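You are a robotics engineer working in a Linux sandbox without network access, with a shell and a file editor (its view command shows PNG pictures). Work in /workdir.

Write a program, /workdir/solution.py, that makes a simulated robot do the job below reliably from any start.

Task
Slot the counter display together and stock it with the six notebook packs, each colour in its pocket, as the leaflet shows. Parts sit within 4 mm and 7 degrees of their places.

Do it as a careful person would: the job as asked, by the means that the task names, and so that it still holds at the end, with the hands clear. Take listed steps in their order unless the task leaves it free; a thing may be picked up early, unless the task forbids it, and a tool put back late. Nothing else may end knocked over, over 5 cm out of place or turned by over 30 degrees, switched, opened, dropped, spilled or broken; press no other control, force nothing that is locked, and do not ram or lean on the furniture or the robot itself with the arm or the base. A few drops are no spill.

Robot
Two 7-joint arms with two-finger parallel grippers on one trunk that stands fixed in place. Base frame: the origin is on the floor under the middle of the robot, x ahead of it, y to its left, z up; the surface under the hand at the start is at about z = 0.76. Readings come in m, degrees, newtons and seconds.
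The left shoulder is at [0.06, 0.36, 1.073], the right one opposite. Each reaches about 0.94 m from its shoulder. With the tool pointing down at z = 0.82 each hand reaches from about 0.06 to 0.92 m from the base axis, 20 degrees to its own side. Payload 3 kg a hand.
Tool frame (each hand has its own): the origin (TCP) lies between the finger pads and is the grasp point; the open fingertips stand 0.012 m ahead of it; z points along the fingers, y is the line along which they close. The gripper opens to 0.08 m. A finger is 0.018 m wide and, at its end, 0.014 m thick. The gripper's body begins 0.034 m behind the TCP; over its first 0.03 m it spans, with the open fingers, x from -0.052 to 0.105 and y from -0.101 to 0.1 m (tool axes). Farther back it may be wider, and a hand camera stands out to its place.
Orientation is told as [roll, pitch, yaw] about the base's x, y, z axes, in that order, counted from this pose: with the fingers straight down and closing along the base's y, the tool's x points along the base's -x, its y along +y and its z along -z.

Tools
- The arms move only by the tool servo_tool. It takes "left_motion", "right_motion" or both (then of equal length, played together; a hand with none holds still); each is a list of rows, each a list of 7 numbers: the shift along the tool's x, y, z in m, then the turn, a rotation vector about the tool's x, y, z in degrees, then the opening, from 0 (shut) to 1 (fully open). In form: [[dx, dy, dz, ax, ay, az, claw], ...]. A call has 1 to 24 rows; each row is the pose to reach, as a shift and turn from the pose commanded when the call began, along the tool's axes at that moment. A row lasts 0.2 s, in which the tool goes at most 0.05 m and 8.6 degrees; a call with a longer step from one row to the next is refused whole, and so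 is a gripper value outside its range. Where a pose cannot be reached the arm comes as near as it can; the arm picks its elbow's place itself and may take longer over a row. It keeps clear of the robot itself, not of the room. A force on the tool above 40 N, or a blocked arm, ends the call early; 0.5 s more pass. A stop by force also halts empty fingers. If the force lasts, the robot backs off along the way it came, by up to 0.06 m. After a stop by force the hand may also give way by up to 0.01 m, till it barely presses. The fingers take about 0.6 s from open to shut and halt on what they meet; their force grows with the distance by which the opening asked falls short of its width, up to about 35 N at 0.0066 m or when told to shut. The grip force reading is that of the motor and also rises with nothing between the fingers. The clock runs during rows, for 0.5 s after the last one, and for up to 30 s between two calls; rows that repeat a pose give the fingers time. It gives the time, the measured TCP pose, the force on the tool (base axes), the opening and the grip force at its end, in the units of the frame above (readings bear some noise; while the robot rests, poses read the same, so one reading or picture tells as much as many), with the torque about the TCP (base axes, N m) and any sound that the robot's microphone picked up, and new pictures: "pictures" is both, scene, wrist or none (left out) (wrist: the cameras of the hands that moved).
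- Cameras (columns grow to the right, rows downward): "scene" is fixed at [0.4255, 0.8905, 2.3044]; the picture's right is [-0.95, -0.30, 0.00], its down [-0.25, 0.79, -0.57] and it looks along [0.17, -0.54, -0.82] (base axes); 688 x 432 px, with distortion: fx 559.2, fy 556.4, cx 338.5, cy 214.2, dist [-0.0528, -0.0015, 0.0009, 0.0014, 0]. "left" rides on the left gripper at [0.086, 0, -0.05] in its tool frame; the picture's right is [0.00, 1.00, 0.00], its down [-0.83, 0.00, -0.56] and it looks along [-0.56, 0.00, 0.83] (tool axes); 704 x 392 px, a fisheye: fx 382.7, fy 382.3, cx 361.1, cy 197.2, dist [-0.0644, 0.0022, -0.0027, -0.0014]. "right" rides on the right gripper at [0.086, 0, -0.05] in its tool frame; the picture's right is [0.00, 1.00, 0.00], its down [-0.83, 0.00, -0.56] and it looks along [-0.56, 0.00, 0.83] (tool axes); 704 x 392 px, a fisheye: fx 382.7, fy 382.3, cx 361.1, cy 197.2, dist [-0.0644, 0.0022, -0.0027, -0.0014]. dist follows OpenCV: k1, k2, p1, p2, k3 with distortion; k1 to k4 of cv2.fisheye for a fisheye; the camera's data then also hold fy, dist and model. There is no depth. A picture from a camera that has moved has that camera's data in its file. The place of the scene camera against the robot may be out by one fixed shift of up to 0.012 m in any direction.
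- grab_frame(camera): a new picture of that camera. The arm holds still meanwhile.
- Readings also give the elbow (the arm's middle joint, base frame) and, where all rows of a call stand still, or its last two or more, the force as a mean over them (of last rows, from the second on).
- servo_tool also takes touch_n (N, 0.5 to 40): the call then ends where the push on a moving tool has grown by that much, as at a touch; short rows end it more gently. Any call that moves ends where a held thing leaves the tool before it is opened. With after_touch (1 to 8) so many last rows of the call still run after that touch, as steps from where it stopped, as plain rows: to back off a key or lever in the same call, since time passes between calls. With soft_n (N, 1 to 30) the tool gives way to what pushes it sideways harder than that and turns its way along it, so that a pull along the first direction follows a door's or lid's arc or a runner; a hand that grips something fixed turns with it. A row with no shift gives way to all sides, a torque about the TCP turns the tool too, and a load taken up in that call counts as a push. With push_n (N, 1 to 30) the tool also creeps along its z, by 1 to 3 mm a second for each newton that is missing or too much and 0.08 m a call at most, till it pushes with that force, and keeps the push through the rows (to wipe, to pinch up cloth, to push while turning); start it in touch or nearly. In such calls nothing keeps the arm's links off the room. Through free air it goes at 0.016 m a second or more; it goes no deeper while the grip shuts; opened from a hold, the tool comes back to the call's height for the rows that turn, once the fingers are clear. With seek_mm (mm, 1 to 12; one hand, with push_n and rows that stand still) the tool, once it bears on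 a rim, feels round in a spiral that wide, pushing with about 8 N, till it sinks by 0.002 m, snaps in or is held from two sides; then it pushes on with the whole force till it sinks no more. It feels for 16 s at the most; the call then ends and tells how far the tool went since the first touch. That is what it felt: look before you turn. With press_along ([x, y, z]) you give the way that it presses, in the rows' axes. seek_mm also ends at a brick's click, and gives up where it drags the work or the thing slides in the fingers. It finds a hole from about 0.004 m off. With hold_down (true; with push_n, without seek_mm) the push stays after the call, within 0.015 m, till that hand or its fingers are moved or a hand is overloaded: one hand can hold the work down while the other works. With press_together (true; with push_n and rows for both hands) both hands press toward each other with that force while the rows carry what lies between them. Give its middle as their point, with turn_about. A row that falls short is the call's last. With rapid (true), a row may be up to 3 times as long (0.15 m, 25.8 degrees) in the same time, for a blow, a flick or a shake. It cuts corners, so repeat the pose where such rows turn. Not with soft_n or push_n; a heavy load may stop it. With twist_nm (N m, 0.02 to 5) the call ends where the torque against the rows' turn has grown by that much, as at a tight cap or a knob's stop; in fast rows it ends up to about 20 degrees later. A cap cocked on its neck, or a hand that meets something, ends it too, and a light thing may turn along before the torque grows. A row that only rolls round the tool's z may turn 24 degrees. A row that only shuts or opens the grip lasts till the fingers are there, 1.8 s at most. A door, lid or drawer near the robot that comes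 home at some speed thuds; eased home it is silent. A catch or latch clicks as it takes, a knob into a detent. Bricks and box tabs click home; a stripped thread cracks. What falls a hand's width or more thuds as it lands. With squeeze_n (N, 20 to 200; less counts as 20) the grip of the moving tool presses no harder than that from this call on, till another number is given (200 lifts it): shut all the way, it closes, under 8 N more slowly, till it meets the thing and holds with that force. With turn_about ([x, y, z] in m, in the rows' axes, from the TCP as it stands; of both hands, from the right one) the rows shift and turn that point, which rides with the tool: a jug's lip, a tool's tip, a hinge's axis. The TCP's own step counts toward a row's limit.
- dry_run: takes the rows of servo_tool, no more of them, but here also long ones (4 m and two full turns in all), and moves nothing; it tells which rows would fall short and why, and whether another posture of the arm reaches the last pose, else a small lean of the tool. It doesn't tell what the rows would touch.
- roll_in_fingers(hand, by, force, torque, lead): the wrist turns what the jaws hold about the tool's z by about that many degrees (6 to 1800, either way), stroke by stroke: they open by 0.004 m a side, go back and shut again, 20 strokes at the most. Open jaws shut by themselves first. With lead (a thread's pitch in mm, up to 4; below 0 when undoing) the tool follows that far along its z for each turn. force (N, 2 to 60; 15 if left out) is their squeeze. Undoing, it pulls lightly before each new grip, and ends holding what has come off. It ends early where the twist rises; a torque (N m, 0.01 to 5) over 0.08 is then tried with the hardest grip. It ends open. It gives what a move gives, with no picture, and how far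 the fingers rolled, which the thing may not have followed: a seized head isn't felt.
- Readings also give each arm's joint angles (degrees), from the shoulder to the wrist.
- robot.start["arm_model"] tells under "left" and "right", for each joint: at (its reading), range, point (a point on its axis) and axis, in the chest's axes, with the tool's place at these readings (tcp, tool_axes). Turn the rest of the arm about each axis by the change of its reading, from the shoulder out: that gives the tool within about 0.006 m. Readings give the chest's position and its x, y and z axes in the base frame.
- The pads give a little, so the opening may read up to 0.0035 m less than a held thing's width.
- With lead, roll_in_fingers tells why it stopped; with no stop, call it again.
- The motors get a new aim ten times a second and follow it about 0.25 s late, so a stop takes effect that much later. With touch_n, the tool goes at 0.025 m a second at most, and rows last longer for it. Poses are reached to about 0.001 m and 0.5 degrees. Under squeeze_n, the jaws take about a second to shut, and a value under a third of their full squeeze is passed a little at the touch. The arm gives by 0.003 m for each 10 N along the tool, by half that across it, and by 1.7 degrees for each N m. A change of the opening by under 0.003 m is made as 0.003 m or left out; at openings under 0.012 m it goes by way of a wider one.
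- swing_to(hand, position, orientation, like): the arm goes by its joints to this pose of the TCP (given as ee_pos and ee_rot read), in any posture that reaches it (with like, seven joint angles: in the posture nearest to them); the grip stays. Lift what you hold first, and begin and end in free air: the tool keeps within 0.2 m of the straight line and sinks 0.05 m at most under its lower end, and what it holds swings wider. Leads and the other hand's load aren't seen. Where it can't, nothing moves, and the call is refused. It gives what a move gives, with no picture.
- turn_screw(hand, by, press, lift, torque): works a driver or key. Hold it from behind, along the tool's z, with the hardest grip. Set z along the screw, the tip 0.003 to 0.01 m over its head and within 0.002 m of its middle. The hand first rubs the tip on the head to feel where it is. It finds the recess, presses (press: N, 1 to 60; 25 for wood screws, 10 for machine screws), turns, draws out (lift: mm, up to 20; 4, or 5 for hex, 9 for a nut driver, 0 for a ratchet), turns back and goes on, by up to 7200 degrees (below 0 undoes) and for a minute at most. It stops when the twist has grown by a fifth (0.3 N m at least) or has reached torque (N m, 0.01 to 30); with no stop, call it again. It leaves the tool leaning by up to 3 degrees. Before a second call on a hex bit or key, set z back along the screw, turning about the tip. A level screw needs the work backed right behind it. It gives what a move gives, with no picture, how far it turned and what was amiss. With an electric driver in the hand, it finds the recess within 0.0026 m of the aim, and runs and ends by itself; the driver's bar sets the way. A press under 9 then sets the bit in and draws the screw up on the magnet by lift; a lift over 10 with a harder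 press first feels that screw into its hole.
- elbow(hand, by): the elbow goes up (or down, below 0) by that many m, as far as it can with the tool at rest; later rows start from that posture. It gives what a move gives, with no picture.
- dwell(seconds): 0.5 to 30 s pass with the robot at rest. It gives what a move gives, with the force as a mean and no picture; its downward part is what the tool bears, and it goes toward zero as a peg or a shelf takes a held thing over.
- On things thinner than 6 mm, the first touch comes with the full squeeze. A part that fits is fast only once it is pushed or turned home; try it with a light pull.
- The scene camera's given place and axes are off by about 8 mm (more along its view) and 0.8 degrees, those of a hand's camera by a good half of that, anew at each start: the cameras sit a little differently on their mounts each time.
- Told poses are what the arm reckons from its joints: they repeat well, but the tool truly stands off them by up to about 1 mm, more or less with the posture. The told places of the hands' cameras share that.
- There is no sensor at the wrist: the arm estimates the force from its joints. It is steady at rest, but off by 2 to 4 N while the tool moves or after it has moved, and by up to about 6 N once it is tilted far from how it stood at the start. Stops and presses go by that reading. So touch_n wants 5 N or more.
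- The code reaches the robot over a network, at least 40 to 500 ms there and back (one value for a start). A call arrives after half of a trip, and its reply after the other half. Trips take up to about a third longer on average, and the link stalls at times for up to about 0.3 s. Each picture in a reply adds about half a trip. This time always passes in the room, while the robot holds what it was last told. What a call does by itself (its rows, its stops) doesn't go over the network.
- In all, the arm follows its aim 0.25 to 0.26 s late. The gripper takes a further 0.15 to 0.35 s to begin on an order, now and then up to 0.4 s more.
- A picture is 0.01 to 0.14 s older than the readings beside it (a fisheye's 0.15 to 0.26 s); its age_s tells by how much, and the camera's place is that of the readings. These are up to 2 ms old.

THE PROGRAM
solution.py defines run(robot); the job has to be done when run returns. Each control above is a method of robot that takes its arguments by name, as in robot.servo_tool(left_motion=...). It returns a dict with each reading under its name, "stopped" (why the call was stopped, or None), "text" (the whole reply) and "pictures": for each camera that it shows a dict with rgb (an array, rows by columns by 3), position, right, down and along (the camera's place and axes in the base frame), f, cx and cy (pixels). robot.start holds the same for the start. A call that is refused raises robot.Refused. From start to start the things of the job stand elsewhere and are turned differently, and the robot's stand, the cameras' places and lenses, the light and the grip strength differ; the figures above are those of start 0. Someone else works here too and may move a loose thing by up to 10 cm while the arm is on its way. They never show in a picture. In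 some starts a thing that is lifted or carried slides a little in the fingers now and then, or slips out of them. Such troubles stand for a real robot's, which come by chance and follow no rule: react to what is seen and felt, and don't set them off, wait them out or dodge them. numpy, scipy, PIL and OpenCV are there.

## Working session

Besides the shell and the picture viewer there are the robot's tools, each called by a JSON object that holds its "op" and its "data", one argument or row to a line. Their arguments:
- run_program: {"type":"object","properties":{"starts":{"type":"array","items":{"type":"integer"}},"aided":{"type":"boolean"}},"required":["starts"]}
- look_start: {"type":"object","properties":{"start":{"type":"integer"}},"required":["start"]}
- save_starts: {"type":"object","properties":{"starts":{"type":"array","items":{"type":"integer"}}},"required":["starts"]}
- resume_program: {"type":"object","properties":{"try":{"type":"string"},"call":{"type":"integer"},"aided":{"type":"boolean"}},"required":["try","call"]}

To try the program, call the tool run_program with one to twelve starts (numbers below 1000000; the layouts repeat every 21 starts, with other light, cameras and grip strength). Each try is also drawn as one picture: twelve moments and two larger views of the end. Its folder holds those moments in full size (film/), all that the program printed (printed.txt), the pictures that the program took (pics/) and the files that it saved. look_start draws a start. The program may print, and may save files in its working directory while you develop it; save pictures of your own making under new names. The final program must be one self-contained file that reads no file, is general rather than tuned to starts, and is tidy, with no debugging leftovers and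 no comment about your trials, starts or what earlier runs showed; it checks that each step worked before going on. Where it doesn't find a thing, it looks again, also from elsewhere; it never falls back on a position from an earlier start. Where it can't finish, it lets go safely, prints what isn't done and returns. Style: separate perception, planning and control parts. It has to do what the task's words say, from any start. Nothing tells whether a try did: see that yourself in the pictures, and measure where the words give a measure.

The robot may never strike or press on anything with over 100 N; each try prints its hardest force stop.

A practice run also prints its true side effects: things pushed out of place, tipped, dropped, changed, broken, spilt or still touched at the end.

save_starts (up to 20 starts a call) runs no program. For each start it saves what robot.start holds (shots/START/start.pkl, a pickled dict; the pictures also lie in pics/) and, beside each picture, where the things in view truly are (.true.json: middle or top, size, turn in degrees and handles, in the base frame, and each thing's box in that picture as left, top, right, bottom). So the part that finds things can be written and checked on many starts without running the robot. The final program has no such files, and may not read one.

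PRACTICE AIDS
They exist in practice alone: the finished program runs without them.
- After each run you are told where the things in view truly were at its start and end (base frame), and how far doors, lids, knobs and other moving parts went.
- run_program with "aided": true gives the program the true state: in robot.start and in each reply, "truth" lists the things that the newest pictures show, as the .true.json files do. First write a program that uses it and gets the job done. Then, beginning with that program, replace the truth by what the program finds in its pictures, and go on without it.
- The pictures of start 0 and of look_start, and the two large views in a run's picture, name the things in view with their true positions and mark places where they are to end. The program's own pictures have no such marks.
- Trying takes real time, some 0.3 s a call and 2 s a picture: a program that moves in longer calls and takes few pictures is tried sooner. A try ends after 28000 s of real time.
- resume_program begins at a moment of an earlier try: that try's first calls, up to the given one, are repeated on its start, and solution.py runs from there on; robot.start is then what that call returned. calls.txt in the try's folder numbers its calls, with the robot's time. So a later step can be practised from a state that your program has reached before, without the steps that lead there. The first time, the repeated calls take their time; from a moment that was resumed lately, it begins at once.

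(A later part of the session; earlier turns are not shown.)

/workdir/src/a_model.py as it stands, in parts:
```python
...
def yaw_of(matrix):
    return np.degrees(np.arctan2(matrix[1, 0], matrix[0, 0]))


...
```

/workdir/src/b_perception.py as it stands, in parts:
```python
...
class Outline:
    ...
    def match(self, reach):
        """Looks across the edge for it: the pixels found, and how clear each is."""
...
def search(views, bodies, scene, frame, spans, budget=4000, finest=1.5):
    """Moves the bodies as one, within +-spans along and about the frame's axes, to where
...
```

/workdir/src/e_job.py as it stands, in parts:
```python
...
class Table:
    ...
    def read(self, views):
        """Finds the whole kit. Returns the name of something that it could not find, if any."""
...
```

```bash
cd /workdir; cat build.py dev/tail.py dev/hooks.py dev/lib.py dev/last.sh dev/ev.sh dev/pic.py; ls runs; df -h . ; free -m; nproc
```

```text
#!/usr/bin/env python3
"""build.py final | build.py [key=value ...] [state=runs/.../state_xxx.pkl]"""
import sys, glob, base64, zlib, re
src = ''.join(open(f).read() for f in sorted(glob.glob('/workdir/src/[a-e]_*.py')))
if sys.argv[1:] != ['final']:
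    cfg = {}; exp = ''
    for a in sys.argv[1:]:
        k, v = a.split('=')
        if k == 'state':
            cfg['state'] = base64.b64encode(zlib.compress(open(v, 'rb').read())).decode()
            cfg['call'] = int(re.search(r'state_(\d+)', v).group(1)); cfg['skip'] = re.search(r'state_\d+_(survey|bring_plinth|calibrate|fit)', v).group(1); print('resume at call', cfg['call'])
        elif k == 'exp': exp = open(v).read()
        else: cfg[k] = eval(v)
    src += open('/workdir/dev/tail.py').read().replace('__HOOKS__', open('/workdir/dev/hooks.py').read()).replace('__CFG__', repr(cfg)) + exp
compile(src, 'solution.py', 'exec')
open('/workdir/solution.py', 'w').write(src)
print(len(src.splitlines()), 'lines')


# ---------------- DEV TAIL ----------------
import pickle as _pk, base64 as _b64, time as _tm, traceback as _tb, zlib as _zl
np.set_printoptions(precision=4, suppress=True, linewidth=220)
_CFG = __CFG__
_S = dict(n=0, t=0.0, truth={}, job=None, k=0, shots={})
def _log(*a):
    line = ' '.join(map(str, (f"[{_S['n']:4d} {_S['t']:6.1f}]", *a))); open('log.txt', 'a').write(line + '\n'); _S['last'] = line[-160:]
def _fmt(T):
    e = Rotation.from_matrix(T[:3, :3]).as_euler('xyz', degrees=True)
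    return '(%.1f %.1f %.1f | %.2f %.2f %.2f)' % (*(T[:3, 3] * 1e3), *e)
def _d(a, b):
    s = pose_step(inverse(a) @ b)
    return '(%.2f %.2f %.2f | %.2f %.2f %.2f)' % (*(s[:3] * 1e3), *s[3:])
class _Robot:
    def __init__(s, r): s.r = r; s.start = r.start; s.Refused = r.Refused; _S['t'] = r.start['time_s']
    def __getattr__(s, name):
        f = getattr(s.r, name)
        def g(**kw):
            _S['n'] += 1
            out = f(**kw); _S['t'] = out.get('time_s', _S['t'])
            if out.get('truth'): _S['truth'] = out['truth']
            if name != 'grab_frame':
                hs = [h for h in HANDS if h + '_motion' in kw or kw.get('hand') == h]
                snd = [l for l in out.get('text', '').split('\n') if 'sound' in l.lower() or 'heard' in l.lower() or 'fell short' in l.lower()]
                if 'push_n' in kw and _CFG.get('pushtext'): _log(out['text'][:400])
                if out.get('stopped') or snd or 'push_n' in kw or _CFG.get('verbose') or 'touch_n' in kw:
                    _log('   .', name, {k: v for k, v in kw.items() if 'motion' not in k}, 'STOP ' + str(out['stopped']).replace('the force on the tool changed by as much as was asked', 'touch').replace('stopped in ', '').replace("; the commanded pose now lies on the row's line, as far along as the tool got", '')[:_CFG.get('stoplen', 60)] if out.get('stopped') else '', *snd,
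                         *[f"{h[0]} {np.array(out[h + '_ee_pos'])} F{out[h + '_contact_force']} w{out[h + '_gripper_width']}" for h in hs])
            return out
        return g
def _overlay(view, bodies, scene, sc=1.5):
    im = cv2.resize(np.ascontiguousarray(view.rgb[:, :, ::-1]), None, fx=sc, fy=sc, interpolation=cv2.INTER_CUBIC)
    for l in outlines([view], bodies, scene, 300):
        for (u, v), o in zip(view.project(l.points), l.borne_out()):
            cv2.circle(im, (int(((u + .5) * sc - .5) * 16), int(((v + .5) * sc - .5) * 16)), 14, (0, 255, 0) if o else (255, 0, 255), -1, cv2.LINE_AA, 4)
    return np.ascontiguousarray(im[::-1, ::-1])
def _save(tag, views, bodies, scene, force=False):
    if not (_CFG.get('overlays') or force): return
    ims = [_overlay(v, bodies, scene, 1.5 if len(views) < 3 else 1) for v in views[:8]]
    nc = 1 if len(ims) < 3 else 2
    while len(ims) % nc: ims.append(ims[0] * 0)
    _S['k'] += 1
    cv2.imwrite(f"o{_S['n']:04d}_{_S['k']:03d}_{tag.replace(' ', '_')}.jpg", np.vstack([np.hstack(ims[i:i + nc]) for i in range(0, len(ims), nc)]))
def _wrap(cls, name, before=None, after=None):
    f = getattr(cls, name)
    def g(self, *a, **k):
        ctx = before(self, *a, **k) if before else None
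        r = f(self, *a, **k)
        if after: after(self, ctx, r, *a, **k)
        return r
    setattr(cls, name, g)
__HOOKS__
class _P(_pk.Pickler):
    def persistent_id(s, o):
        if isinstance(o, Shape): return 'S' + next(k for k, v in SHAPES.items() if v is o)
        if isinstance(o, _Robot): return 'R'
        if isinstance(o, type) and o.__name__ in globals() and globals()[o.__name__] is o and o.__module__ == __name__: return 'C' + o.__name__
        return None
    def reducer_override(s, o):
        if type(o).__module__ == __name__ and not isinstance(o, (type, Shape, _Robot)) and hasattr(o, '__dict__'):
            import copyreg
            return copyreg._reconstructor, (type(o), object, None), {k: v for k, v in o.__dict__.items() if k != 'state'}
        return NotImplemented
class _U(_pk.Unpickler):
    def persistent_load(s, i): return SHAPES[i[1:]] if i[0] == 'S' else _S['robot'] if i == 'R' else globals()[i[1:]]
def _dump(job, tag):
    with open(f"state_{_S['n']:04d}_{tag.replace(' ', '_')}.pkl", 'wb') as f: _P(f).dump(job)
_run = run
def run(robot):
    import io
    _S['robot'] = robot = _Robot(robot)
    if _CFG.get('state'):
        job = _U(io.BytesIO(_zl.decompress(_b64.b64decode(_CFG['state'])))).load()
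        job.arms.state = robot.start; _S['n'] = _CFG['call']
        def init(self, robot): self.__dict__.update(job.__dict__)
        Job.__init__ = init
    t = _tm.process_time()
    try: _run(robot)
    except _Done: _log('DEV STOP')
    except Exception: _log('EXC', '\n'.join(l for l in _tb.format_exc().split('\n') if ('File' in l and not l.endswith(' in g')) or l[:1] not in ' ')[-700:])
    print(_S.get('last', ''))
    _log('end; cpu %.0f' % (_tm.process_time() - t))
    if _CFG.get('shots'): _pk.dump(_S['shots'], open('shots.pkl', 'wb'))
class _Done(BaseException): pass
def _rel(tb, p): return _fmt(inverse(tb.display[0].pose) @ p.pose)
_wrap(Table, 'read', None, lambda s, c, r, views: (_log('read ->', r, *[f"\n      {g[0].kind} {_fmt(g[0].pose)} sup {support(views, g, s.scene()):.2f}" for g in s.groups], [p.name for p in s.racks[1][1:]]), _save('read', views, s.scene(), s.scene(), r is not None)))
_wrap(Table, 'calibrate', None, lambda s, c, r, views, groups: (_log('mounts', *[_d(np.eye(4), s.mounts[h]) for h in HANDS], 'plinth', _fmt(s.display[0].pose)), len(groups) == 1 and _save('calib', views, groups[0], s.scene())))
_wrap(Table, 'confirm', lambda s, v, g, *a, **k: g[0].pose, lambda s, c, r, views, g, *a, **k: ((not r or gap_between(c, g[0].pose)[0] > 0.001) and _log('  confirm', g[0].kind, r, _d(c, g[0].pose), 'sup %.2f' % support(views, g, s.scene())), not r and _save('NOconfirm ' + g[0].kind, views, g, s.scene(), True)))
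_wrap(Table, 'find_again', lambda s, v, g: g[0].pose, lambda s, c, r, views, g: (_log('  find_again', g[0].kind, r, _d(c, g[0].pose)), _save('again ' + g[0].kind, views, g, s.scene(), True)))
_wrap(Table, 'measure_part', lambda s, v, p, *a, **k: p.pose, lambda s, c, r, views, p, *a, **k: (_log('  part', p.name, r, _d(c, p.pose), 'sup %.2f' % support(views, [p], s.scene())), _save('part ' + p.name, views, [p], s.scene(), not r)))
_wrap(Table, 'measure_held', lambda s, v, p, *a, **k: (p.pose, s.display[0].pose), lambda s, c, r, views, p, *a, **k: (_log('  held', r, 'moved', _d(c[0], p.pose), 'disp', _d(c[1], s.display[0].pose), 'rel', _rel(s, p), 'sup', *['%.2f' % support([v], [p], [*s.scene(), p]) for v in views]), _save('held ' + p.name, views, [p, *s.display], [*s.scene(), p], not r)))
def _stage(name):
    def before(s, *a, **k):
        tag = name + (' ' + a[0] if a and isinstance(a[0], str) else '')
        _S['stage'] = _S.get('stage', 0) + 1
        _dump(s, tag); _log('=====', tag)
        if _S['stage'] > _CFG.get('stages', 99): raise _Done()
    _wrap(Job, name, before)
    f = getattr(Job, name)
    def g(s, *a, **k):
        if _CFG.get('skip') and name != _CFG['skip']: return
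        _CFG['skip'] = None
        return f(s, *a, **k)
    setattr(Job, name, g)
for _n in ('survey', 'bring_plinth', 'calibrate', 'fit'): _stage(_n)
_wrap(Job, 'close_on', None, lambda s, c, r, p, g: _log(' close_on', p.name, g.hand, _fmt(g.grip @ DOWN), r, 'w', s.arms.opening(g.hand)))
_wrap(Job, 'lower', None, lambda s, c, r, h, d, *a: _log('  lower %.1f left %.1f' % (d * 1e3, r * 1e3)))
_wrap(Job, 'drag', lambda s, g, h, t, n: _log(' drag', g[0].kind, h, len(t), _fmt(t[0] @ DOWN), _fmt(t[-1] @ DOWN)), lambda s, c, r, g, *a: _log(' dragged to', _fmt(g[0].pose)))
_wrap(Job, 'turn_plinth', lambda s: _log(' turn'), lambda s, c, r, *a: _log(' turned to', _fmt(s.table.display[0].pose)))
_wrap(Job, 'slide_rack', lambda s, r, g: _log(' slide', r[0].kind, _d(r[0].pose, g)))
_wrap(Job, 'nudge', lambda s, r: _log(' nudge', r.kind, _fmt(r.pose)))
_travel = Arms.travel
def _trav(s, hand, path, *a, **k):
    start = s.aim[hand]; q = s.state[hand + '_joint angles']
    try: return _travel(s, hand, path, *a, **k)
    except Trouble:
        _log('TRAVEL FAIL', hand, _fmt(start @ DOWN), '->', _fmt(path[-1] @ DOWN), 'at', _fmt(s.tool(hand) @ DOWN), 'q', q, '->', s.state[hand + '_joint angles'], 'wrist', wrist(hand, start), wrist(hand, path[-1]), 'other', _fmt(s.tool(OTHER[hand]) @ DOWN), 'elbows', s.state['left_elbow'], s.state['right_elbow'], 'WHY', s.robot.r.dry_run(**{hand + '_motion': [[*pose_step(inverse(s.aim[hand]) @ path[-1]).tolist(), 1]]})['text'][:300] if not s.state['stopped'] and _CFG.get('why') else '')
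        raise
Arms.travel = _trav
_wrap(Job, 'insert', None, lambda s, c, r, h, place: _log(' inserted, height %.1f' % (s.height_over(h, place) * 1e3)))
_wrap(Arms, 'unwind', lambda s, h, t: (s.state[h + '_joint angles'], _S['t']), lambda s, c, r, h, t: _log('  unwind', h, c[0], '->', s.state[h + '_joint angles'], '%.1fs' % (_S['t'] - c[1])))
_wrap(Job, 'recover', lambda s: _log('RECOVER', repr(__import__('sys').exc_info()[1])[:200]))
def _fd(s, hand):
    part, grip = s.held[hand]; P = s.arms.tool(hand) @ inverse(grip)
    _log('SLIP', part.name, _fmt(P), 'room below', '%.3f' % clearance([Body(part.kind, np.eye(4))], P, s.table.scene(without=[part]), 0.3)[0])
    if 'riser' not in part.kind and _CFG.get('slipstop'):
        s.arms.robot.grab_frame(camera='scene'); raise _Done()
_wrap(Job, 'find_dropped', _fd)
_wrap(Job, 'lift_out', lambda s, h: _log(' lift', s.held[h][0].name, h))
import sys, pickle, time, glob
import numpy as np
np.set_printoptions(precision=4,suppress=True,linewidth=200)
src=''.join(open(f).read() for f in sorted(glob.glob('/workdir/src/[a-e]_*.py')))
exec(compile(src,'solution','exec'))
def mkview(p,mount=np.eye(4)):
    T=np.eye(4); T[:3,3],T[:3,:3]=p['ee']; far=pose((0,0,5))
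    h=p['hand']; o='left' if h=='right' else 'right'
    return View(p,h,mount,{h:T,o:far},{h:p['width'],o:0.08})
def overlay(view,bodies,scene,sc=2,crop=None,match=True):
    im=cv2.resize(np.ascontiguousarray(view.rgb[:,:,::-1]),None,fx=sc,fy=sc,interpolation=cv2.INTER_CUBIC)
    for l in outlines([view],bodies,scene,2000):
        px=view.project(l.points); ok=l.borne_out()
        for (u,v),o in zip(px,ok):
            cv2.circle(im,(int(((u+.5)*sc-.5)*16),int(((v+.5)*sc-.5)*16)),14,(0,255,0) if o else (255,0,255),-1,cv2.LINE_AA,4)
    return np.ascontiguousarray(im[::-1,::-1])
def mosaic(ims,nc,fn='/workdir/v/a.png'):
    ims=list(ims)
    while len(ims)%nc: ims.append(ims[0]*0)
    cv2.imwrite(fn,np.vstack([np.hstack(ims[i:i+nc]) for i in range(0,len(ims),nc)]))
def at(kind,contents,place):
    g=loaded(kind,contents); place_bodies(g,place); return g
import json, os
_CAM=np.eye(4); _CAM[:3,:3]=np.array([[0,1,0],[-0.829,0,-0.559],[-0.559,0,0.829]]).T; _CAM[:3,3]=[0.086,0,-0.05]; _CAM=rigid(_CAM)
class _U(pickle.Unpickler):
    def persistent_load(s,i): return SHAPES[i[1:]] if i[0]=='S' else None if i=='R' else globals()[i[1:]]
def rundir(run): return sorted(glob.glob(f'/workdir/runs/{run}*'))[0]
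def load_state(run,call):
    fs=sorted(glob.glob(rundir(run)+'/state_*.pkl')); f=[x for x in fs if int(os.path.basename(x)[6:10])<=call][-1]
    return _U(open(f,'rb')).load()
def picfile(run,call):
    d=rundir(run)
    files=sorted((f for f in glob.glob(d+'/pics/*.png') if not os.path.basename(f).startswith('000_')),key=lambda f:int(os.path.basename(f).split('_')[0]))
    grabs=[int(l.split()[0]) for l in open(d+'/calls.txt') if 'grab_frame' in l]
    return files[-len(grabs):][int(np.argmin([abs(g-call) for g in grabs]))]
def view_of(run,call,mounts,width=0.08):
    f=picfile(run,call); p=json.load(open(f[:-4]+'.json')); p['rgb']=cv2.imread(f)[:,:,::-1].copy()
    h='left' if 'left' in os.path.basename(f) else 'right'; T=np.eye(4); T[:3,:3]=np.array([p['right'],p['down'],p['along']]).T; T[:3,3]=p['position']
    return View(p,h,mounts[h],{h:rigid(T)@inverse(_CAM),OTHER[h]:pose((0,0,5))},{h:width,OTHER[h]:0.08})
def fmt(T):
    e=Rotation.from_matrix(T[:3,:3]).as_euler('xyz',degrees=True); return '(%.1f %.1f %.1f | %.2f %.2f %.2f)'%(*(T[:3,3]*1e3),*e)
def dd(a,b):
    s=pose_step(inverse(a)@b); return '(%.2f %.2f %.2f | %.2f %.2f %.2f)'%(*(s[:3]*1e3),*s[3:])
d=$(ls -d /workdir/runs/* | tail -${2:-1} | head -1); echo $d; cut -c1-${1:-200} $d/log.txt | grep -v "touch_n': [0-9.]*}  " | sed 's/  */ /g; s/servo_tool //; s/touch_n/t/'
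# usage: ev.sh RUNPREFIX [width]  -> notable events of each start
for d in /workdir/runs/$1_*; do echo "## $(basename $d)"; grep -E "RECOVER|SLIP|FAIL|EXC|Error|Trouble:|limit|again|False|nudge|end;|DEV|GAVE|LOST|FOUND" $d/log.txt | sed 's/  */ /g; s/servo_tool //; s/the commanded pose is now the measured one//' | cut -c1-${2:-170}; done
"""pic.py RUN out.png call [call ...]  -> montage of the pictures that these grab_frame calls took (wrist pictures turned upright)"""
import sys, glob, os, cv2, numpy as np
run, out, calls = sys.argv[1], sys.argv[2], [int(c) for c in sys.argv[3:]]
d = glob.glob(f'/workdir/runs/{run}*')[0]
files = sorted((f for f in glob.glob(d + '/pics/*.png') if not os.path.basename(f).startswith('000_')), key=lambda f: int(os.path.basename(f).split('_')[0]))
grabs = [int(l.split()[0]) for l in open(d + '/calls.txt') if 'grab_frame' in l]
files = files[-len(grabs):]
ims = []
for c in calls:
    i = int(np.argmin([abs(g - c) for g in grabs])); im = cv2.imread(files[i]); print(grabs[i], files[i])
    if 'scene' not in files[i]: im = np.ascontiguousarray(im[::-1, ::-1])
    ims.append(cv2.resize(im, (704, 392)))
nc = 1 if len(ims) == 1 else 2
while len(ims) % nc: ims.append(ims[0] * 0)
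cv2.imwrite(out, np.vstack([np.hstack(ims[i:i + nc]) for i in range(0, len(ims), nc)]))
002_start0
003_start0
004_start0
005_start0
005_start1
005_start12
005_start17
005_start4
005_start9
006_start0
007_start0
008_start0
009_start0
010_start0
011_start0
012_start0
013_start0
014_start0
015_start0
016_start0
017_start0
018_start0
019_start0
020_start0
021_start0
022_start0
023_start0
024_start0
025_start0
025_start1
025_start3
025_start4
025_start8
025_start9
026_start0
026_start10
026_start11
026_start13
026_start14
026_start2
026_start3
026_start4
026_start5
026_start6
026_start7
026_start9
Filesystem      Size  Used Avail Use% Mounted on
/dev/vda        252G  2.4G   79G   3% /
               total        used        free      shared  buff/cache   available
Mem:            3984         351        3540          13         313        3632
Swap:              0           0           0
2
```

```bash
cd /workdir; python - <<'E'
import re,glob
for d in sorted(glob.glob('runs/0[12]*')):
    try: L=open(d+'/log.txt').read().split('\n')
    except: continue
    out=[];cur=None
    for l in L:
        m=re.match(r'\[\s*(\d+)\s+([\d.]+)\]\s+close_on (.*?) (left|right) \((\S+) (\S+) (\S+) \| .*\) True',l)
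        if m: cur=[m.group(3),float(m.group(2)),m.group(5),m.group(7),0,'']; out.append(cur); continue
        m=re.search(r'held (True|False) moved \((\S+) (\S+) (\S+) \| (\S+) (\S+) (\S+)\)',l)
        if m and cur and (abs(float(m.group(4)))>3 or m.group(1)=='False'): cur[5]+=f' slide[{m.group(1)[0]} {m.group(2)},{m.group(4)},{m.group(6)}]'
        if 'left the tool' in l or 'thing left' in l or 'held thing' in l:
            t=float(re.match(r'\[\s*\d+\s+([\d.]+)',l).group(1))
            if cur: cur[5]+=f' DROP@{t-cur[1]:.1f}s'
    if out: print(d,len(out),[f"{i}:{c[0]} x{c[2]} z{c[3]}{c[5]}" for i,c in enumerate(out) if c[5]])
E
```

```text
runs/012_start0 3 []Traceback (most recent call last):
  File "<stdin>", line 12, in <module>
AttributeError: 'NoneType' object has no attribute 'group'
```

```bash
cd /workdir; cat > dev/slips.py <<'E'
import re,glob,sys
tot=0
for d in sorted(sum((glob.glob(f'/workdir/runs/{p}*') for p in sys.argv[1:]),[])):
    try: L=open(d+'/log.txt').read().split('\n')
    except: continue
    out=[];cur=None
    for l in L:
        m=re.match(r'\[\s*(\d+)\s+([\d.]+)\]\s+close_on (.*?) (left|right) \((\S+) (\S+) (\S+) \| .*\) True',l)
        if m: cur=[m.group(3),float(m.group(2)),m.group(5),m.group(7),0,'']; out.append(cur); continue
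        m=re.search(r'held (True|False) moved \((\S+) (\S+) (\S+) \| (\S+) (\S+) (\S+)\)',l)
        if m and cur and (abs(float(m.group(4)))>3 or m.group(1)=='False'): cur[5]+=f' slide[{m.group(1)[0]} {m.group(2)},{m.group(4)},{m.group(6)}]'
        m=re.match(r'\[\s*\d+\s+([\d.]+)',l)
        if m and 'STOP' in l and 'left the tool' in l and cur: cur[5]+=f' DROP@{float(m.group(1))-cur[1]:.1f}s'
    tot+=len(out)
    if out: print(d.split('/')[-1],len(out),[f"{i}:{c[0]} x{c[2]} z{c[3]}{c[5]}" for i,c in enumerate(out) if c[5]])
print(tot)
E
python dev/slips.py 01 02; grep -h -i "left" runs/026_start14/log.txt | grep STOP | grep -v touch | head
```

```text
012_start0 3 []
013_start0 2 ['1:low riser x0.0 z29.0 DROP@3.6s']
014_start0 2 []
015_start0 2 ['0:panel x56.7 z141.0 slide[T 2.13,3.85,-0.58]', '1:panel x56.7 z141.0 slide[T 2.68,4.68,-0.05]']
016_start0 5 []
017_start0 1 []
018_start0 1 ['0:low board x-50.0 z75.0 slide[T 0.82,-3.37,0.31]']
019_start0 4 []
020_start0 5 []
023_start0 9 ['8:post x0.0 z241.5 DROP@5.4s']
024_start0 1 ['0:post x0.0 z241.5 slide[T 0.84,4.58,0.35] slide[T 0.26,6.03,-0.29] slide[T 0.83,4.61,-0.43] slide[T -0.48,6.13,-0.46] slide[T 2.63,3.53,-0.11] slide[T -1.43,3.89,1.06] slide[T -0.53,3.14,0.11] slide[T 1.44,4.72,-0.62] slide[T 2.83,-3.32,-0.49] slide[T 3.22,3.35,-0.34] slide[T -1.86,5.72,-0.32] slide[T -1.60,-4.54,0.60] slide[T -0.53,6.23,-0.18]']
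025_start0 16 ['6:panel x56.7 z141.0 slide[T 1.56,-14.01,0.39]']
025_start1 8 ['7:price board x-68.0 z45.0 DROP@1.7s']
025_start3 14 []
025_start4 14 []
025_start8 10 ['1:low riser x0.0 z29.0 DROP@3.6s', '2:panel x56.7 z141.0 slide[T -5.96,4.14,2.58] slide[T -4.72,3.67,2.26]', '7:price board x-68.0 z45.0 slide[T 6.42,4.98,-3.93] slide[F -1.94,0.45,1.12] slide[T -0.65,15.73,-7.27] slide[F 1.53,6.91,-4.12] slide[T 2.70,7.19,-5.56]', '9:high board x-68.0 z93.0 DROP@4.0s']
025_start9 10 []
026_start10 11 ['2:panel x56.7 z141.0 slide[T 11.37,-23.59,-4.69]', '10:tall board x-35.0 z123.0 DROP@4.0s']
026_start11 23 ['3:tall riser x30.0 z59.0 DROP@7.7s', '22:green pack x0.0 z141.5 DROP@2.1s']
026_start2 5 ['4:panel x56.7 z141.0 DROP@12.5s']
026_start7 16 ['5:panel x56.7 z141.0 slide[T 6.38,-17.01,-2.29]', '15:tall riser x0.0 z59.0 DROP@5.8s']
162
```

```bash
cd /workdir; ls runs/026_start11 | head -50; ls runs/026_start11/film; cat dev/lay.py; python - <<'E'
exec(open('/workdir/dev/lib.py').read())
L=pickle.load(open('/workdir/dev/layouts.pkl','rb'))
print(type(L), len(L))
for k in (L if isinstance(L,dict) else range(len(L))):
    v=L[k]
    print(k, v if k==0 else '')
    break
E
```

```text
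calls.txt
film
film.png
log.txt
o0250_001_NOconfirm_low_riser.jpg
o0253_002_again_low_riser.jpg
pics
printed.txt
solution.py
state_0000_survey.pkl
state_0014_bring_plinth.pkl
state_0079_bring_plinth.pkl
state_0145_calibrate.pkl
state_0166_fit_panel.pkl
state_0202_fit_panel.pkl
state_0238_fit_panel.pkl
state_0253_fit_panel.pkl
state_0345_fit_price_board.pkl
state_0391_fit_low_board.pkl
state_0423_fit_high_board.pkl
state_0453_fit_tall_board.pkl
state_0506_fit_low_riser.pkl
state_0536_fit_low_riser.pkl
state_0568_fit_tall_riser.pkl
state_0603_fit_tall_riser.pkl
state_0636_fit_blue_pack.pkl
state_0671_fit_orange_pack.pkl
state_0748_fit_orange_pack.pkl
state_0765_fit_red_pack.pkl
state_0796_fit_green_pack.pkl
00_0s.png
01_52s.png
02_105s.png
03_151s.png
04_247s.png
05_397s.png
06_630s.png
07_826s.png
08_1025s.png
09_1202s.png
10_1483s.png
11_1676s.png
from lib import *
import json
class SView(View):
    def project_local(self,l):
        z=np.maximum(l[...,2],1e-3); xy=l[...,:2]/z[...,None]; r2=(xy**2).sum(-1); k=self.dist
        return xy*(1+k[0]*r2+k[1]*r2*r2)[...,None]*self.focus+self.centre
    def shows(self,p,border=3): return np.all((p>=border)&(p<=self.limit-border),axis=-1)
out={}; ims=[]
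for s in range(20):
    st=pickle.load(open(f'/workdir/shots/{s}/start.pkl','rb'))
    T=json.load(open(glob.glob(f'/workdir/shots/{s}/pics/*scene.true.json')[0]))['things']
    for f in glob.glob(f'/workdir/shots/{s}/pics/*t.true.json'):
        for t in json.load(open(f))['things']:
            if not any(np.allclose(t['centre'],u['centre']) for u in T): T.append(t)
    g=lambda n:[t for t in T if t['name']==n]
    P=lambda t:pose((*t['centre'][:2],.76),t['yaw'])
    L={'plinth':P(g('display plinth')[0])}
    a,b=g('price board')[0],g('tall cross board')[0]
    d=np.subtract(b['centre'],a['centre']); L['board rack']=pose((*(np.add(a['centre'],b['centre'])/2)[:2],.76),np.degrees(np.arctan2(d[1],d[0]))-90)
    a,b=g('red notebook pack')[0],g('green notebook pack')[0]
    L['pack rack']=pose((*(np.add(a['centre'],b['centre'])/2)[:2],.76),a['yaw'])
    cols={c:apply(inverse(L['pack rack']),g(c+' notebook pack')[0]['centre'])[:2].round(2) for c in ('red','green','blue','orange')}
    L['risers']=[(n,P(t)) for n in ('low riser','tall riser') for t in g(n)]
    far=pose((0,0,9)); v=SView(st['pictures']['scene'],'left',np.eye(4),{h:far for h in HANDS},{h:.08 for h in HANDS})
    sc=[Body('plinth',L['plinth'])]+loaded('board rack',BOARD_RACK,L['board rack'])+loaded('pack rack',PACK_RACK,L['pack rack'])+[Body(*r) for r in L['risers']]
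    search([v],sc,sc,pose((.7,0,.8)),[.035,.035,0,0,0,1.5]); D=sc[0].pose@inverse(L['plinth'])
    for b_ in sc: b_.pose=inverse(D)@b_.pose
    v.pose=inverse(D)@v.pose
    refine([v],sc,sc,[Freedom([v],[.01]*3+[.5]*3)],(3,2,2))
    ps=loaded('post stand',POST_STAND,np.eye(4))
    starts=[pose((x,y,.76),yw) for x in (.86,.94,1.02) for y in L['pack rack'][1,3]+np.array([-.12,-.04,.04,.12]) for yw in (-120,-90,-60)]
    res=[]
    for s0 in starts:
        move_bodies(ps,s0@inverse(ps[0].pose)); res.append((search([v],ps,sc+ps,s0,[.04,.04,0,0,0,15],budget=3000),ps[0].pose))
    scr,best=max(res,key=lambda r:r[0]); move_bodies(ps,best@inverse(ps[0].pose)); refine([v],ps,sc+ps,[on_table(ps)],(2,2))
    L['post stand']=ps[0].pose; out[s]=L
    f=lambda M:'(%.3f %6.3f %4.0f)'%(M[0,3],M[1,3],yaw_of(M))
    print(s,*[f(L[k]) for k in ('plinth','board rack','pack rack','post stand')],'%.2f'%scr,'rel',(apply(inverse(L['pack rack']),ps[0].pose[:3,3])[:2]).round(3))
    o=overlay(v,ps,sc+ps,2)[::-1,::-1]; u,w=(v.project(ps[1].middle)*2).astype(int)
    o=cv2.copyMakeBorder(np.ascontiguousarray(o),120,120,120,120,0); ims.append(o[w:w+240,u:u+240])
pickle.dump(out,open('layouts.pkl','wb')); mosaic(ims,7)
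<class 'dict'> 20
0 {'plinth': array([[-0.7193, -0.6947,  0.    ,  0.747 ],
       [ 0.6947, -0.7193,  0.    , -0.062 ],
       [ 0.    ,  0.    ,  1.    ,  0.76  ],
       [ 0.    ,  0.    ,  0.    ,  1.    ]]), 'board rack': array([[ 0.   ,  1.   ,  0.   ,  0.76 ],
       [-1.   ,  0.   , -0.   ,  0.265],
       [-0.   ,  0.   ,  1.   ,  0.76 ],
       [ 0.   ,  0.   ,  0.   ,  1.   ]]), 'pack rack': array([[ 0.0872,  0.9962,  0.    ,  0.75  ],
       [-0.9962,  0.0872, -0.    , -0.373 ],
       [-0.    ,  0.    ,  1.    ,  0.76  ],
       [ 0.    ,  0.    ,  0.    ,  1.    ]]), 'risers': [('low riser', array([[-0.3746, -0.9272,  0.    ,  0.542 ],
       [ 0.9272, -0.3746,  0.    ,  0.264 ],
       [ 0.    ,  0.    ,  1.    ,  0.76  ],
       [ 0.    ,  0.    ,  0.    ,  1.    ]])), ('low riser', array([[ 0.454, -0.891,  0.   ,  0.481],
       [ 0.891,  0.454,  0.   ,  0.075],
       [ 0.   ,  0.   ,  1.   ,  0.76 ],
       [ 0.   ,  0.   ,  0.   ,  1.   ]])), ('tall riser', array([[-0.891,  0.454,  0.   ,  0.506],
       [-0.454, -0.891, -0.   , -0.312],
       [-0.   ,  0.   ,  1.   ,  0.76 ],
       [ 0.   ,  0.   ,  0.   ,  1.   ]])), ('tall riser', array([[-0.9511,  0.309 ,  0.    ,  0.435 ],
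       [-0.309 , -0.9511, -0.    , -0.107 ],
       [-0.    ,  0.    ,  1.    ,  0.76  ],
       [ 0.    ,  0.    ,  0.    ,  1.    ]]))], 'post stand': array([[ 0.6964,  0.7177,  0.    ,  0.8382],
       [-0.7177,  0.6964, -0.    , -0.3765],
       [-0.    ,  0.    ,  1.    ,  0.76  ],
       [ 0.    ,  0.    ,  0.    ,  1.    ]])}
```

View /workdir/runs/026_start11/film/10_1483s.png

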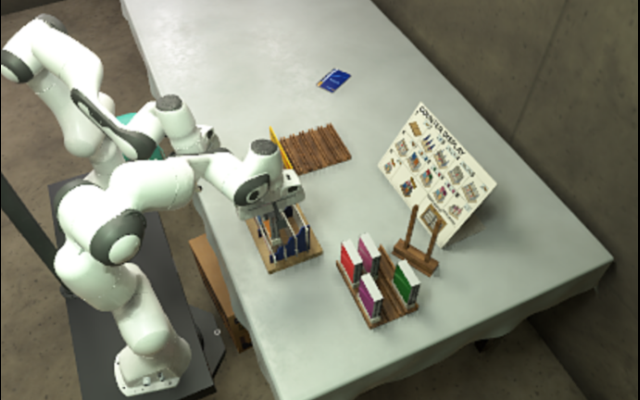

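View /workdir/start0/pics/000_scene.png

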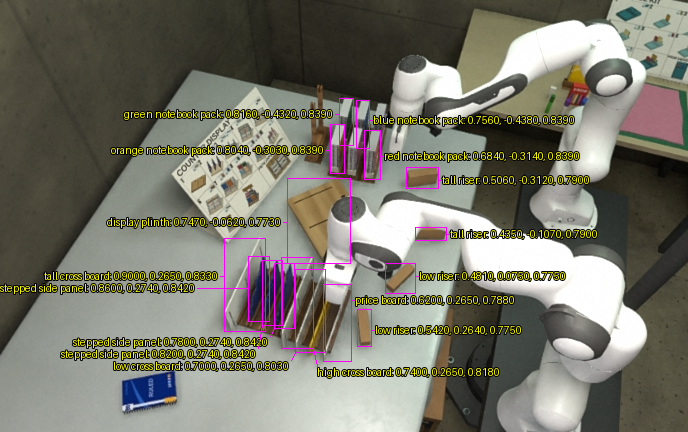

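```bash
cd /workdir; python - <<'E'
exec(open('/workdir/dev/lib.py').read())
L=pickle.load(open('/workdir/dev/layouts.pkl','rb'))
f=lambda M:'(%.3f %6.3f %4.0f)'%(M[0,3],M[1,3],yaw_of(M))
for k,v in L.items(): print(k,*[f(v[n]) for n in ('plinth','board rack','pack rack','post stand')])
E
which gcc cc g++; python -c "import mujoco" ; pip list 2>/dev/null | head -30
```

```text
0 (0.747 -0.062  136) (0.760  0.265  -90) (0.750 -0.373  -85) (0.838 -0.377  -46)
1 (0.770 -0.082  -88) (0.765  0.244  -98) (0.738 -0.371  -84) (0.981 -0.395 -105)
2 (0.783 -0.077   85) (0.745  0.258  -96) (0.711 -0.388  -91) (0.887 -0.378  -78)
3 (0.769 -0.138  -85) (0.756  0.252  -92) (0.744 -0.454  -85) (0.939 -0.437  -68)
4 (0.751  0.049  -89) (0.763  0.331  -88) (0.732 -0.265  -95) (0.872 -0.314  -90)
5 (0.760 -0.041   -2) (0.768  0.334  -81) (0.745 -0.325  -93) (0.900 -0.342  -99)
6 (0.771 -0.084 -117) (0.762  0.239  -84) (0.754 -0.423  -85) (0.886 -0.363 -135)
7 (0.759 -0.048  -78) (0.734  0.262  -90) (0.763 -0.425  -89) (0.919 -0.446 -110)
8 (0.764 -0.004  -87) (0.768  0.313  -85) (0.754 -0.353  -88) (0.937 -0.293  -91)
9 (0.766 -0.052  -78) (0.764  0.258  -91) (0.730 -0.404 -109) (0.888 -0.460 -127)
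10 (0.780  0.068  -76) (0.765  0.394  -88) (0.736 -0.267 -105) (0.925 -0.288  -88)
11 (0.808 -0.111   93) (0.762  0.222  -92) (0.731 -0.409  -91) (0.899 -0.374  -62)
12 (0.788  0.036 -100) (0.766  0.371  -86) (0.743 -0.296  -91) (0.966 -0.251  -64)
13 (0.747  0.031  -91) (0.733  0.388  -87) (0.714 -0.287  -81) (0.956 -0.286 -110)
14 (0.796  0.044  -77) (0.753  0.358  -89) (0.719 -0.255  -92) (0.888 -0.271  -81)
15 (0.740 -0.065  -88) (0.762  0.260  -82) (0.724 -0.425 -100) (0.861 -0.337  -78)
16 (0.771 -0.140  -96) (0.766  0.247  -95) (0.709 -0.445  -84) (0.907 -0.420  -67)
17 (0.749  0.058  -31) (0.760  0.365  -90) (0.739 -0.273  -92) (0.939 -0.266  -99)
18 (0.807  0.066  -91) (0.732  0.401 -101) (0.735 -0.289  -87) (0.993 -0.298  -55)
19 (0.777 -0.108  -89) (0.766  0.219  -96) (0.745 -0.453  -84) (0.903 -0.422 -102)which: no gcc in (/usr/local/sbin:/usr/local/bin:/usr/sbin:/usr/bin:/sbin:/bin)
which: no cc in (/usr/local/sbin:/usr/local/bin:/usr/sbin:/usr/bin:/sbin:/bin)
which: no g++ in (/usr/local/sbin:/usr/local/bin:/usr/sbin:/usr/bin:/sbin:/bin)
```

```bash
cd /workdir; sed -n 1,5p runs/026_start11/calls.txt; sed -n 636,700p runs/026_start11/calls.txt | cut -c1-150; python -c "import cv2;print(cv2.__version__, hasattr(cv2,'createLineSegmentDetector'))"; cat runs/026_start11/printed.txt | tail
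```

```text
1 1.1 s servo_tool
2 2.1 s servo_tool
3 4.2 s servo_tool
4 5.8 s servo_tool
5 6.0 s grab_frame
636 1383.8 s grab_frame
637 1388.3 s servo_tool
638 1388.8 s grab_frame
639 1391.0 s servo_tool
640 1392.4 s servo_tool
641 1394.8 s servo_tool
642 1396.0 s servo_tool
643 1397.4 s servo_tool
644 1398.7 s servo_tool
645 1400.2 s servo_tool
646 1402.0 s servo_tool
647 1404.0 s servo_tool
648 1408.8 s servo_tool
649 1410.2 s servo_tool
650 1415.0 s servo_tool
651 1418.7 s servo_tool
652 1419.2 s grab_frame
653 1420.0 s grab_frame
654 1422.8 s servo_tool
655 1424.2 s servo_tool
656 1425.7 s servo_tool
657 1427.1 s servo_tool
658 1427.6 s grab_frame
659 1428.3 s grab_frame
660 1430.8 s servo_tool
661 1432.2 s servo_tool
662 1433.6 s servo_tool
663 1435.0 s servo_tool
664 1438.0 s servo_tool
665 1439.4 s servo_tool
666 1445.2 s servo_tool
667 1447.0 s servo_tool
668 1448.8 s servo_tool
669 1450.6 s servo_tool
670 1451.1 s grab_frame
671 1451.8 s grab_frame
672 1457.0 s servo_tool
673 1457.5 s grab_frame
674 1459.7 s servo_tool
675 1461.0 s servo_tool
676 1463.5 s servo_tool
677 1464.7 s servo_tool
678 1466.1 s servo_tool
679 1467.5 s servo_tool
680 1468.9 s servo_tool
681 1470.5 s servo_tool
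682 1472.5 s servo_tool
683 1476.8 s servo_tool
684 1479.0 s servo_tool
685 1479.5 s grab_frame
686 1480.2 s grab_frame
687 1483.0 s servo_tool
688 1484.4 s servo_tool
689 1485.8 s servo_tool
690 1487.2 s servo_tool
691 1487.7 s grab_frame
692 1488.4 s grab_frame
693 1490.9 s servo_tool
694 1492.3 s servo_tool
695 1495.1 s servo_tool
696 1496.2 s servo_tool
697 1497.4 s servo_tool
698 1497.8 s grab_frame
699 1498.5 s grab_frame
700 1500.8 s servo_tool
4.12.0 True
Trying again: the right hand was stopped in row 18 (right hand): the held thing left the tool; the commanded pose is now the measured one.
Trying again: the low riser cannot be gripped where it is.
Trying again: the orange pack does not go in.
Trying again: the right hand was stopped in row 5 (right hand): the held thing left the tool; the commanded pose is now the measured one.
[ 805 1675.4] DEV STOP
```

```bash
cd /workdir; python - <<'E'
import pickle, numpy as np
np.set_printoptions(precision=4,suppress=True,linewidth=200)
st=pickle.load(open('shots/0/start.pkl','rb'))
print(st.keys())
m=st['arm_model']
for h in m:
    print(h)
    v=m[h]
    if isinstance(v,dict):
        for k,x in v.items():
            if isinstance(x,list) and x and isinstance(x[0],dict):
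                for j in x: print('  ',j)
            else: print('  ',k,x)
    else: print(v)
E
grep -E "end;" runs/026*/log.txt
```

```text
dict_keys(['stopped', 'text', 'time_s', 'left_ee_pos', 'left_ee_rot', 'left_contact_force', 'left_wrist_torque', 'left_gripper_width', 'left_gripper_force', 'left_joint angles', 'left_elbow', 'right_ee_pos', 'right_ee_rot', 'right_contact_force', 'right_wrist_torque', 'right_gripper_width', 'right_gripper_force', 'right_joint angles', 'right_elbow', 'chest position', 'chest axes', 'pictures', 'arm_model'])
left
   at [6.2, -1.84, 2.57, 117.33, 0.09, 64.5, 8.71]
   range [[-164.0, 164.0], [-99.0, 99.0], [-164.0, 164.0], [6.0, 174.0], [-164.0, 164.0], [-33.0, 179.0], [-209.0, 119.0]]
   point [[0.06, 0.36, 0.0], [0.06, 0.36, 0.0], [0.0499, 0.3611, 0.3158], [0.1314, 0.3485, 0.3185], [0.5091, 0.2904, 0.2277], [0.5091, 0.2904, 0.2277], [0.5961, 0.2771, 0.1207]]
   axis [[0.0, 0.0, -1.0], [0.108, 0.9942, 0.0], [0.0319, -0.0035, -0.9995], [0.1524, 0.9883, 0.0014], [-0.8922, 0.137, 0.4304], [0.1518, 0.9884, 0.0001], [-0.0002, 0.0, 1.0]]
   slides [False, False, False, False, False, False, False]
   tcp [0.5961, 0.2771, 0.0207]
   tool_axes [[-1.0, 0.0004, -0.0002], [0.0004, 1.0, 0.0], [0.0002, 0.0, -1.0]]
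right
   at [10.29, -0.81, 4.31, 121.59, 0.03, 59.24, 14.57]
   range [[-164.0, 164.0], [-99.0, 99.0], [-164.0, 164.0], [6.0, 174.0], [-164.0, 164.0], [-33.0, 179.0], [-209.0, 119.0]]
   point [[0.06, -0.36, 0.0], [0.06, -0.36, 0.0], [0.0556, -0.3608, 0.316], [0.1354, -0.34, 0.3171], [0.4956, -0.2464, 0.1915], [0.4956, -0.2464, 0.1915], [0.5807, -0.2243, 0.0845]]
   axis [[0.0, 0.0, 1.0], [-0.1785, 0.9839, 0.0], [-0.0139, -0.0025, 0.9999], [-0.252, 0.9677, -0.0011], [0.8316, 0.216, -0.5117], [-0.2517, 0.9678, -0.0006], [-0.0002, -0.0006, -1.0]]
   slides [False, False, False, False, False, False, False]
   tcp [0.5807, -0.2243, -0.0155]
   tool_axes [[-1.0, -0.0001, 0.0002], [-0.0001, 1.0, -0.0006], [-0.0002, -0.0006, -1.0]]
runs/026_start10/log.txt:[ 382  871.3] end; cpu 103
runs/026_start11/log.txt:[ 805 1675.4] end; cpu 252
runs/026_start2/log.txt:[ 186  426.1] end; cpu 89
runs/026_start7/log.txt:[ 534 1043.1] end; cpu 370
```

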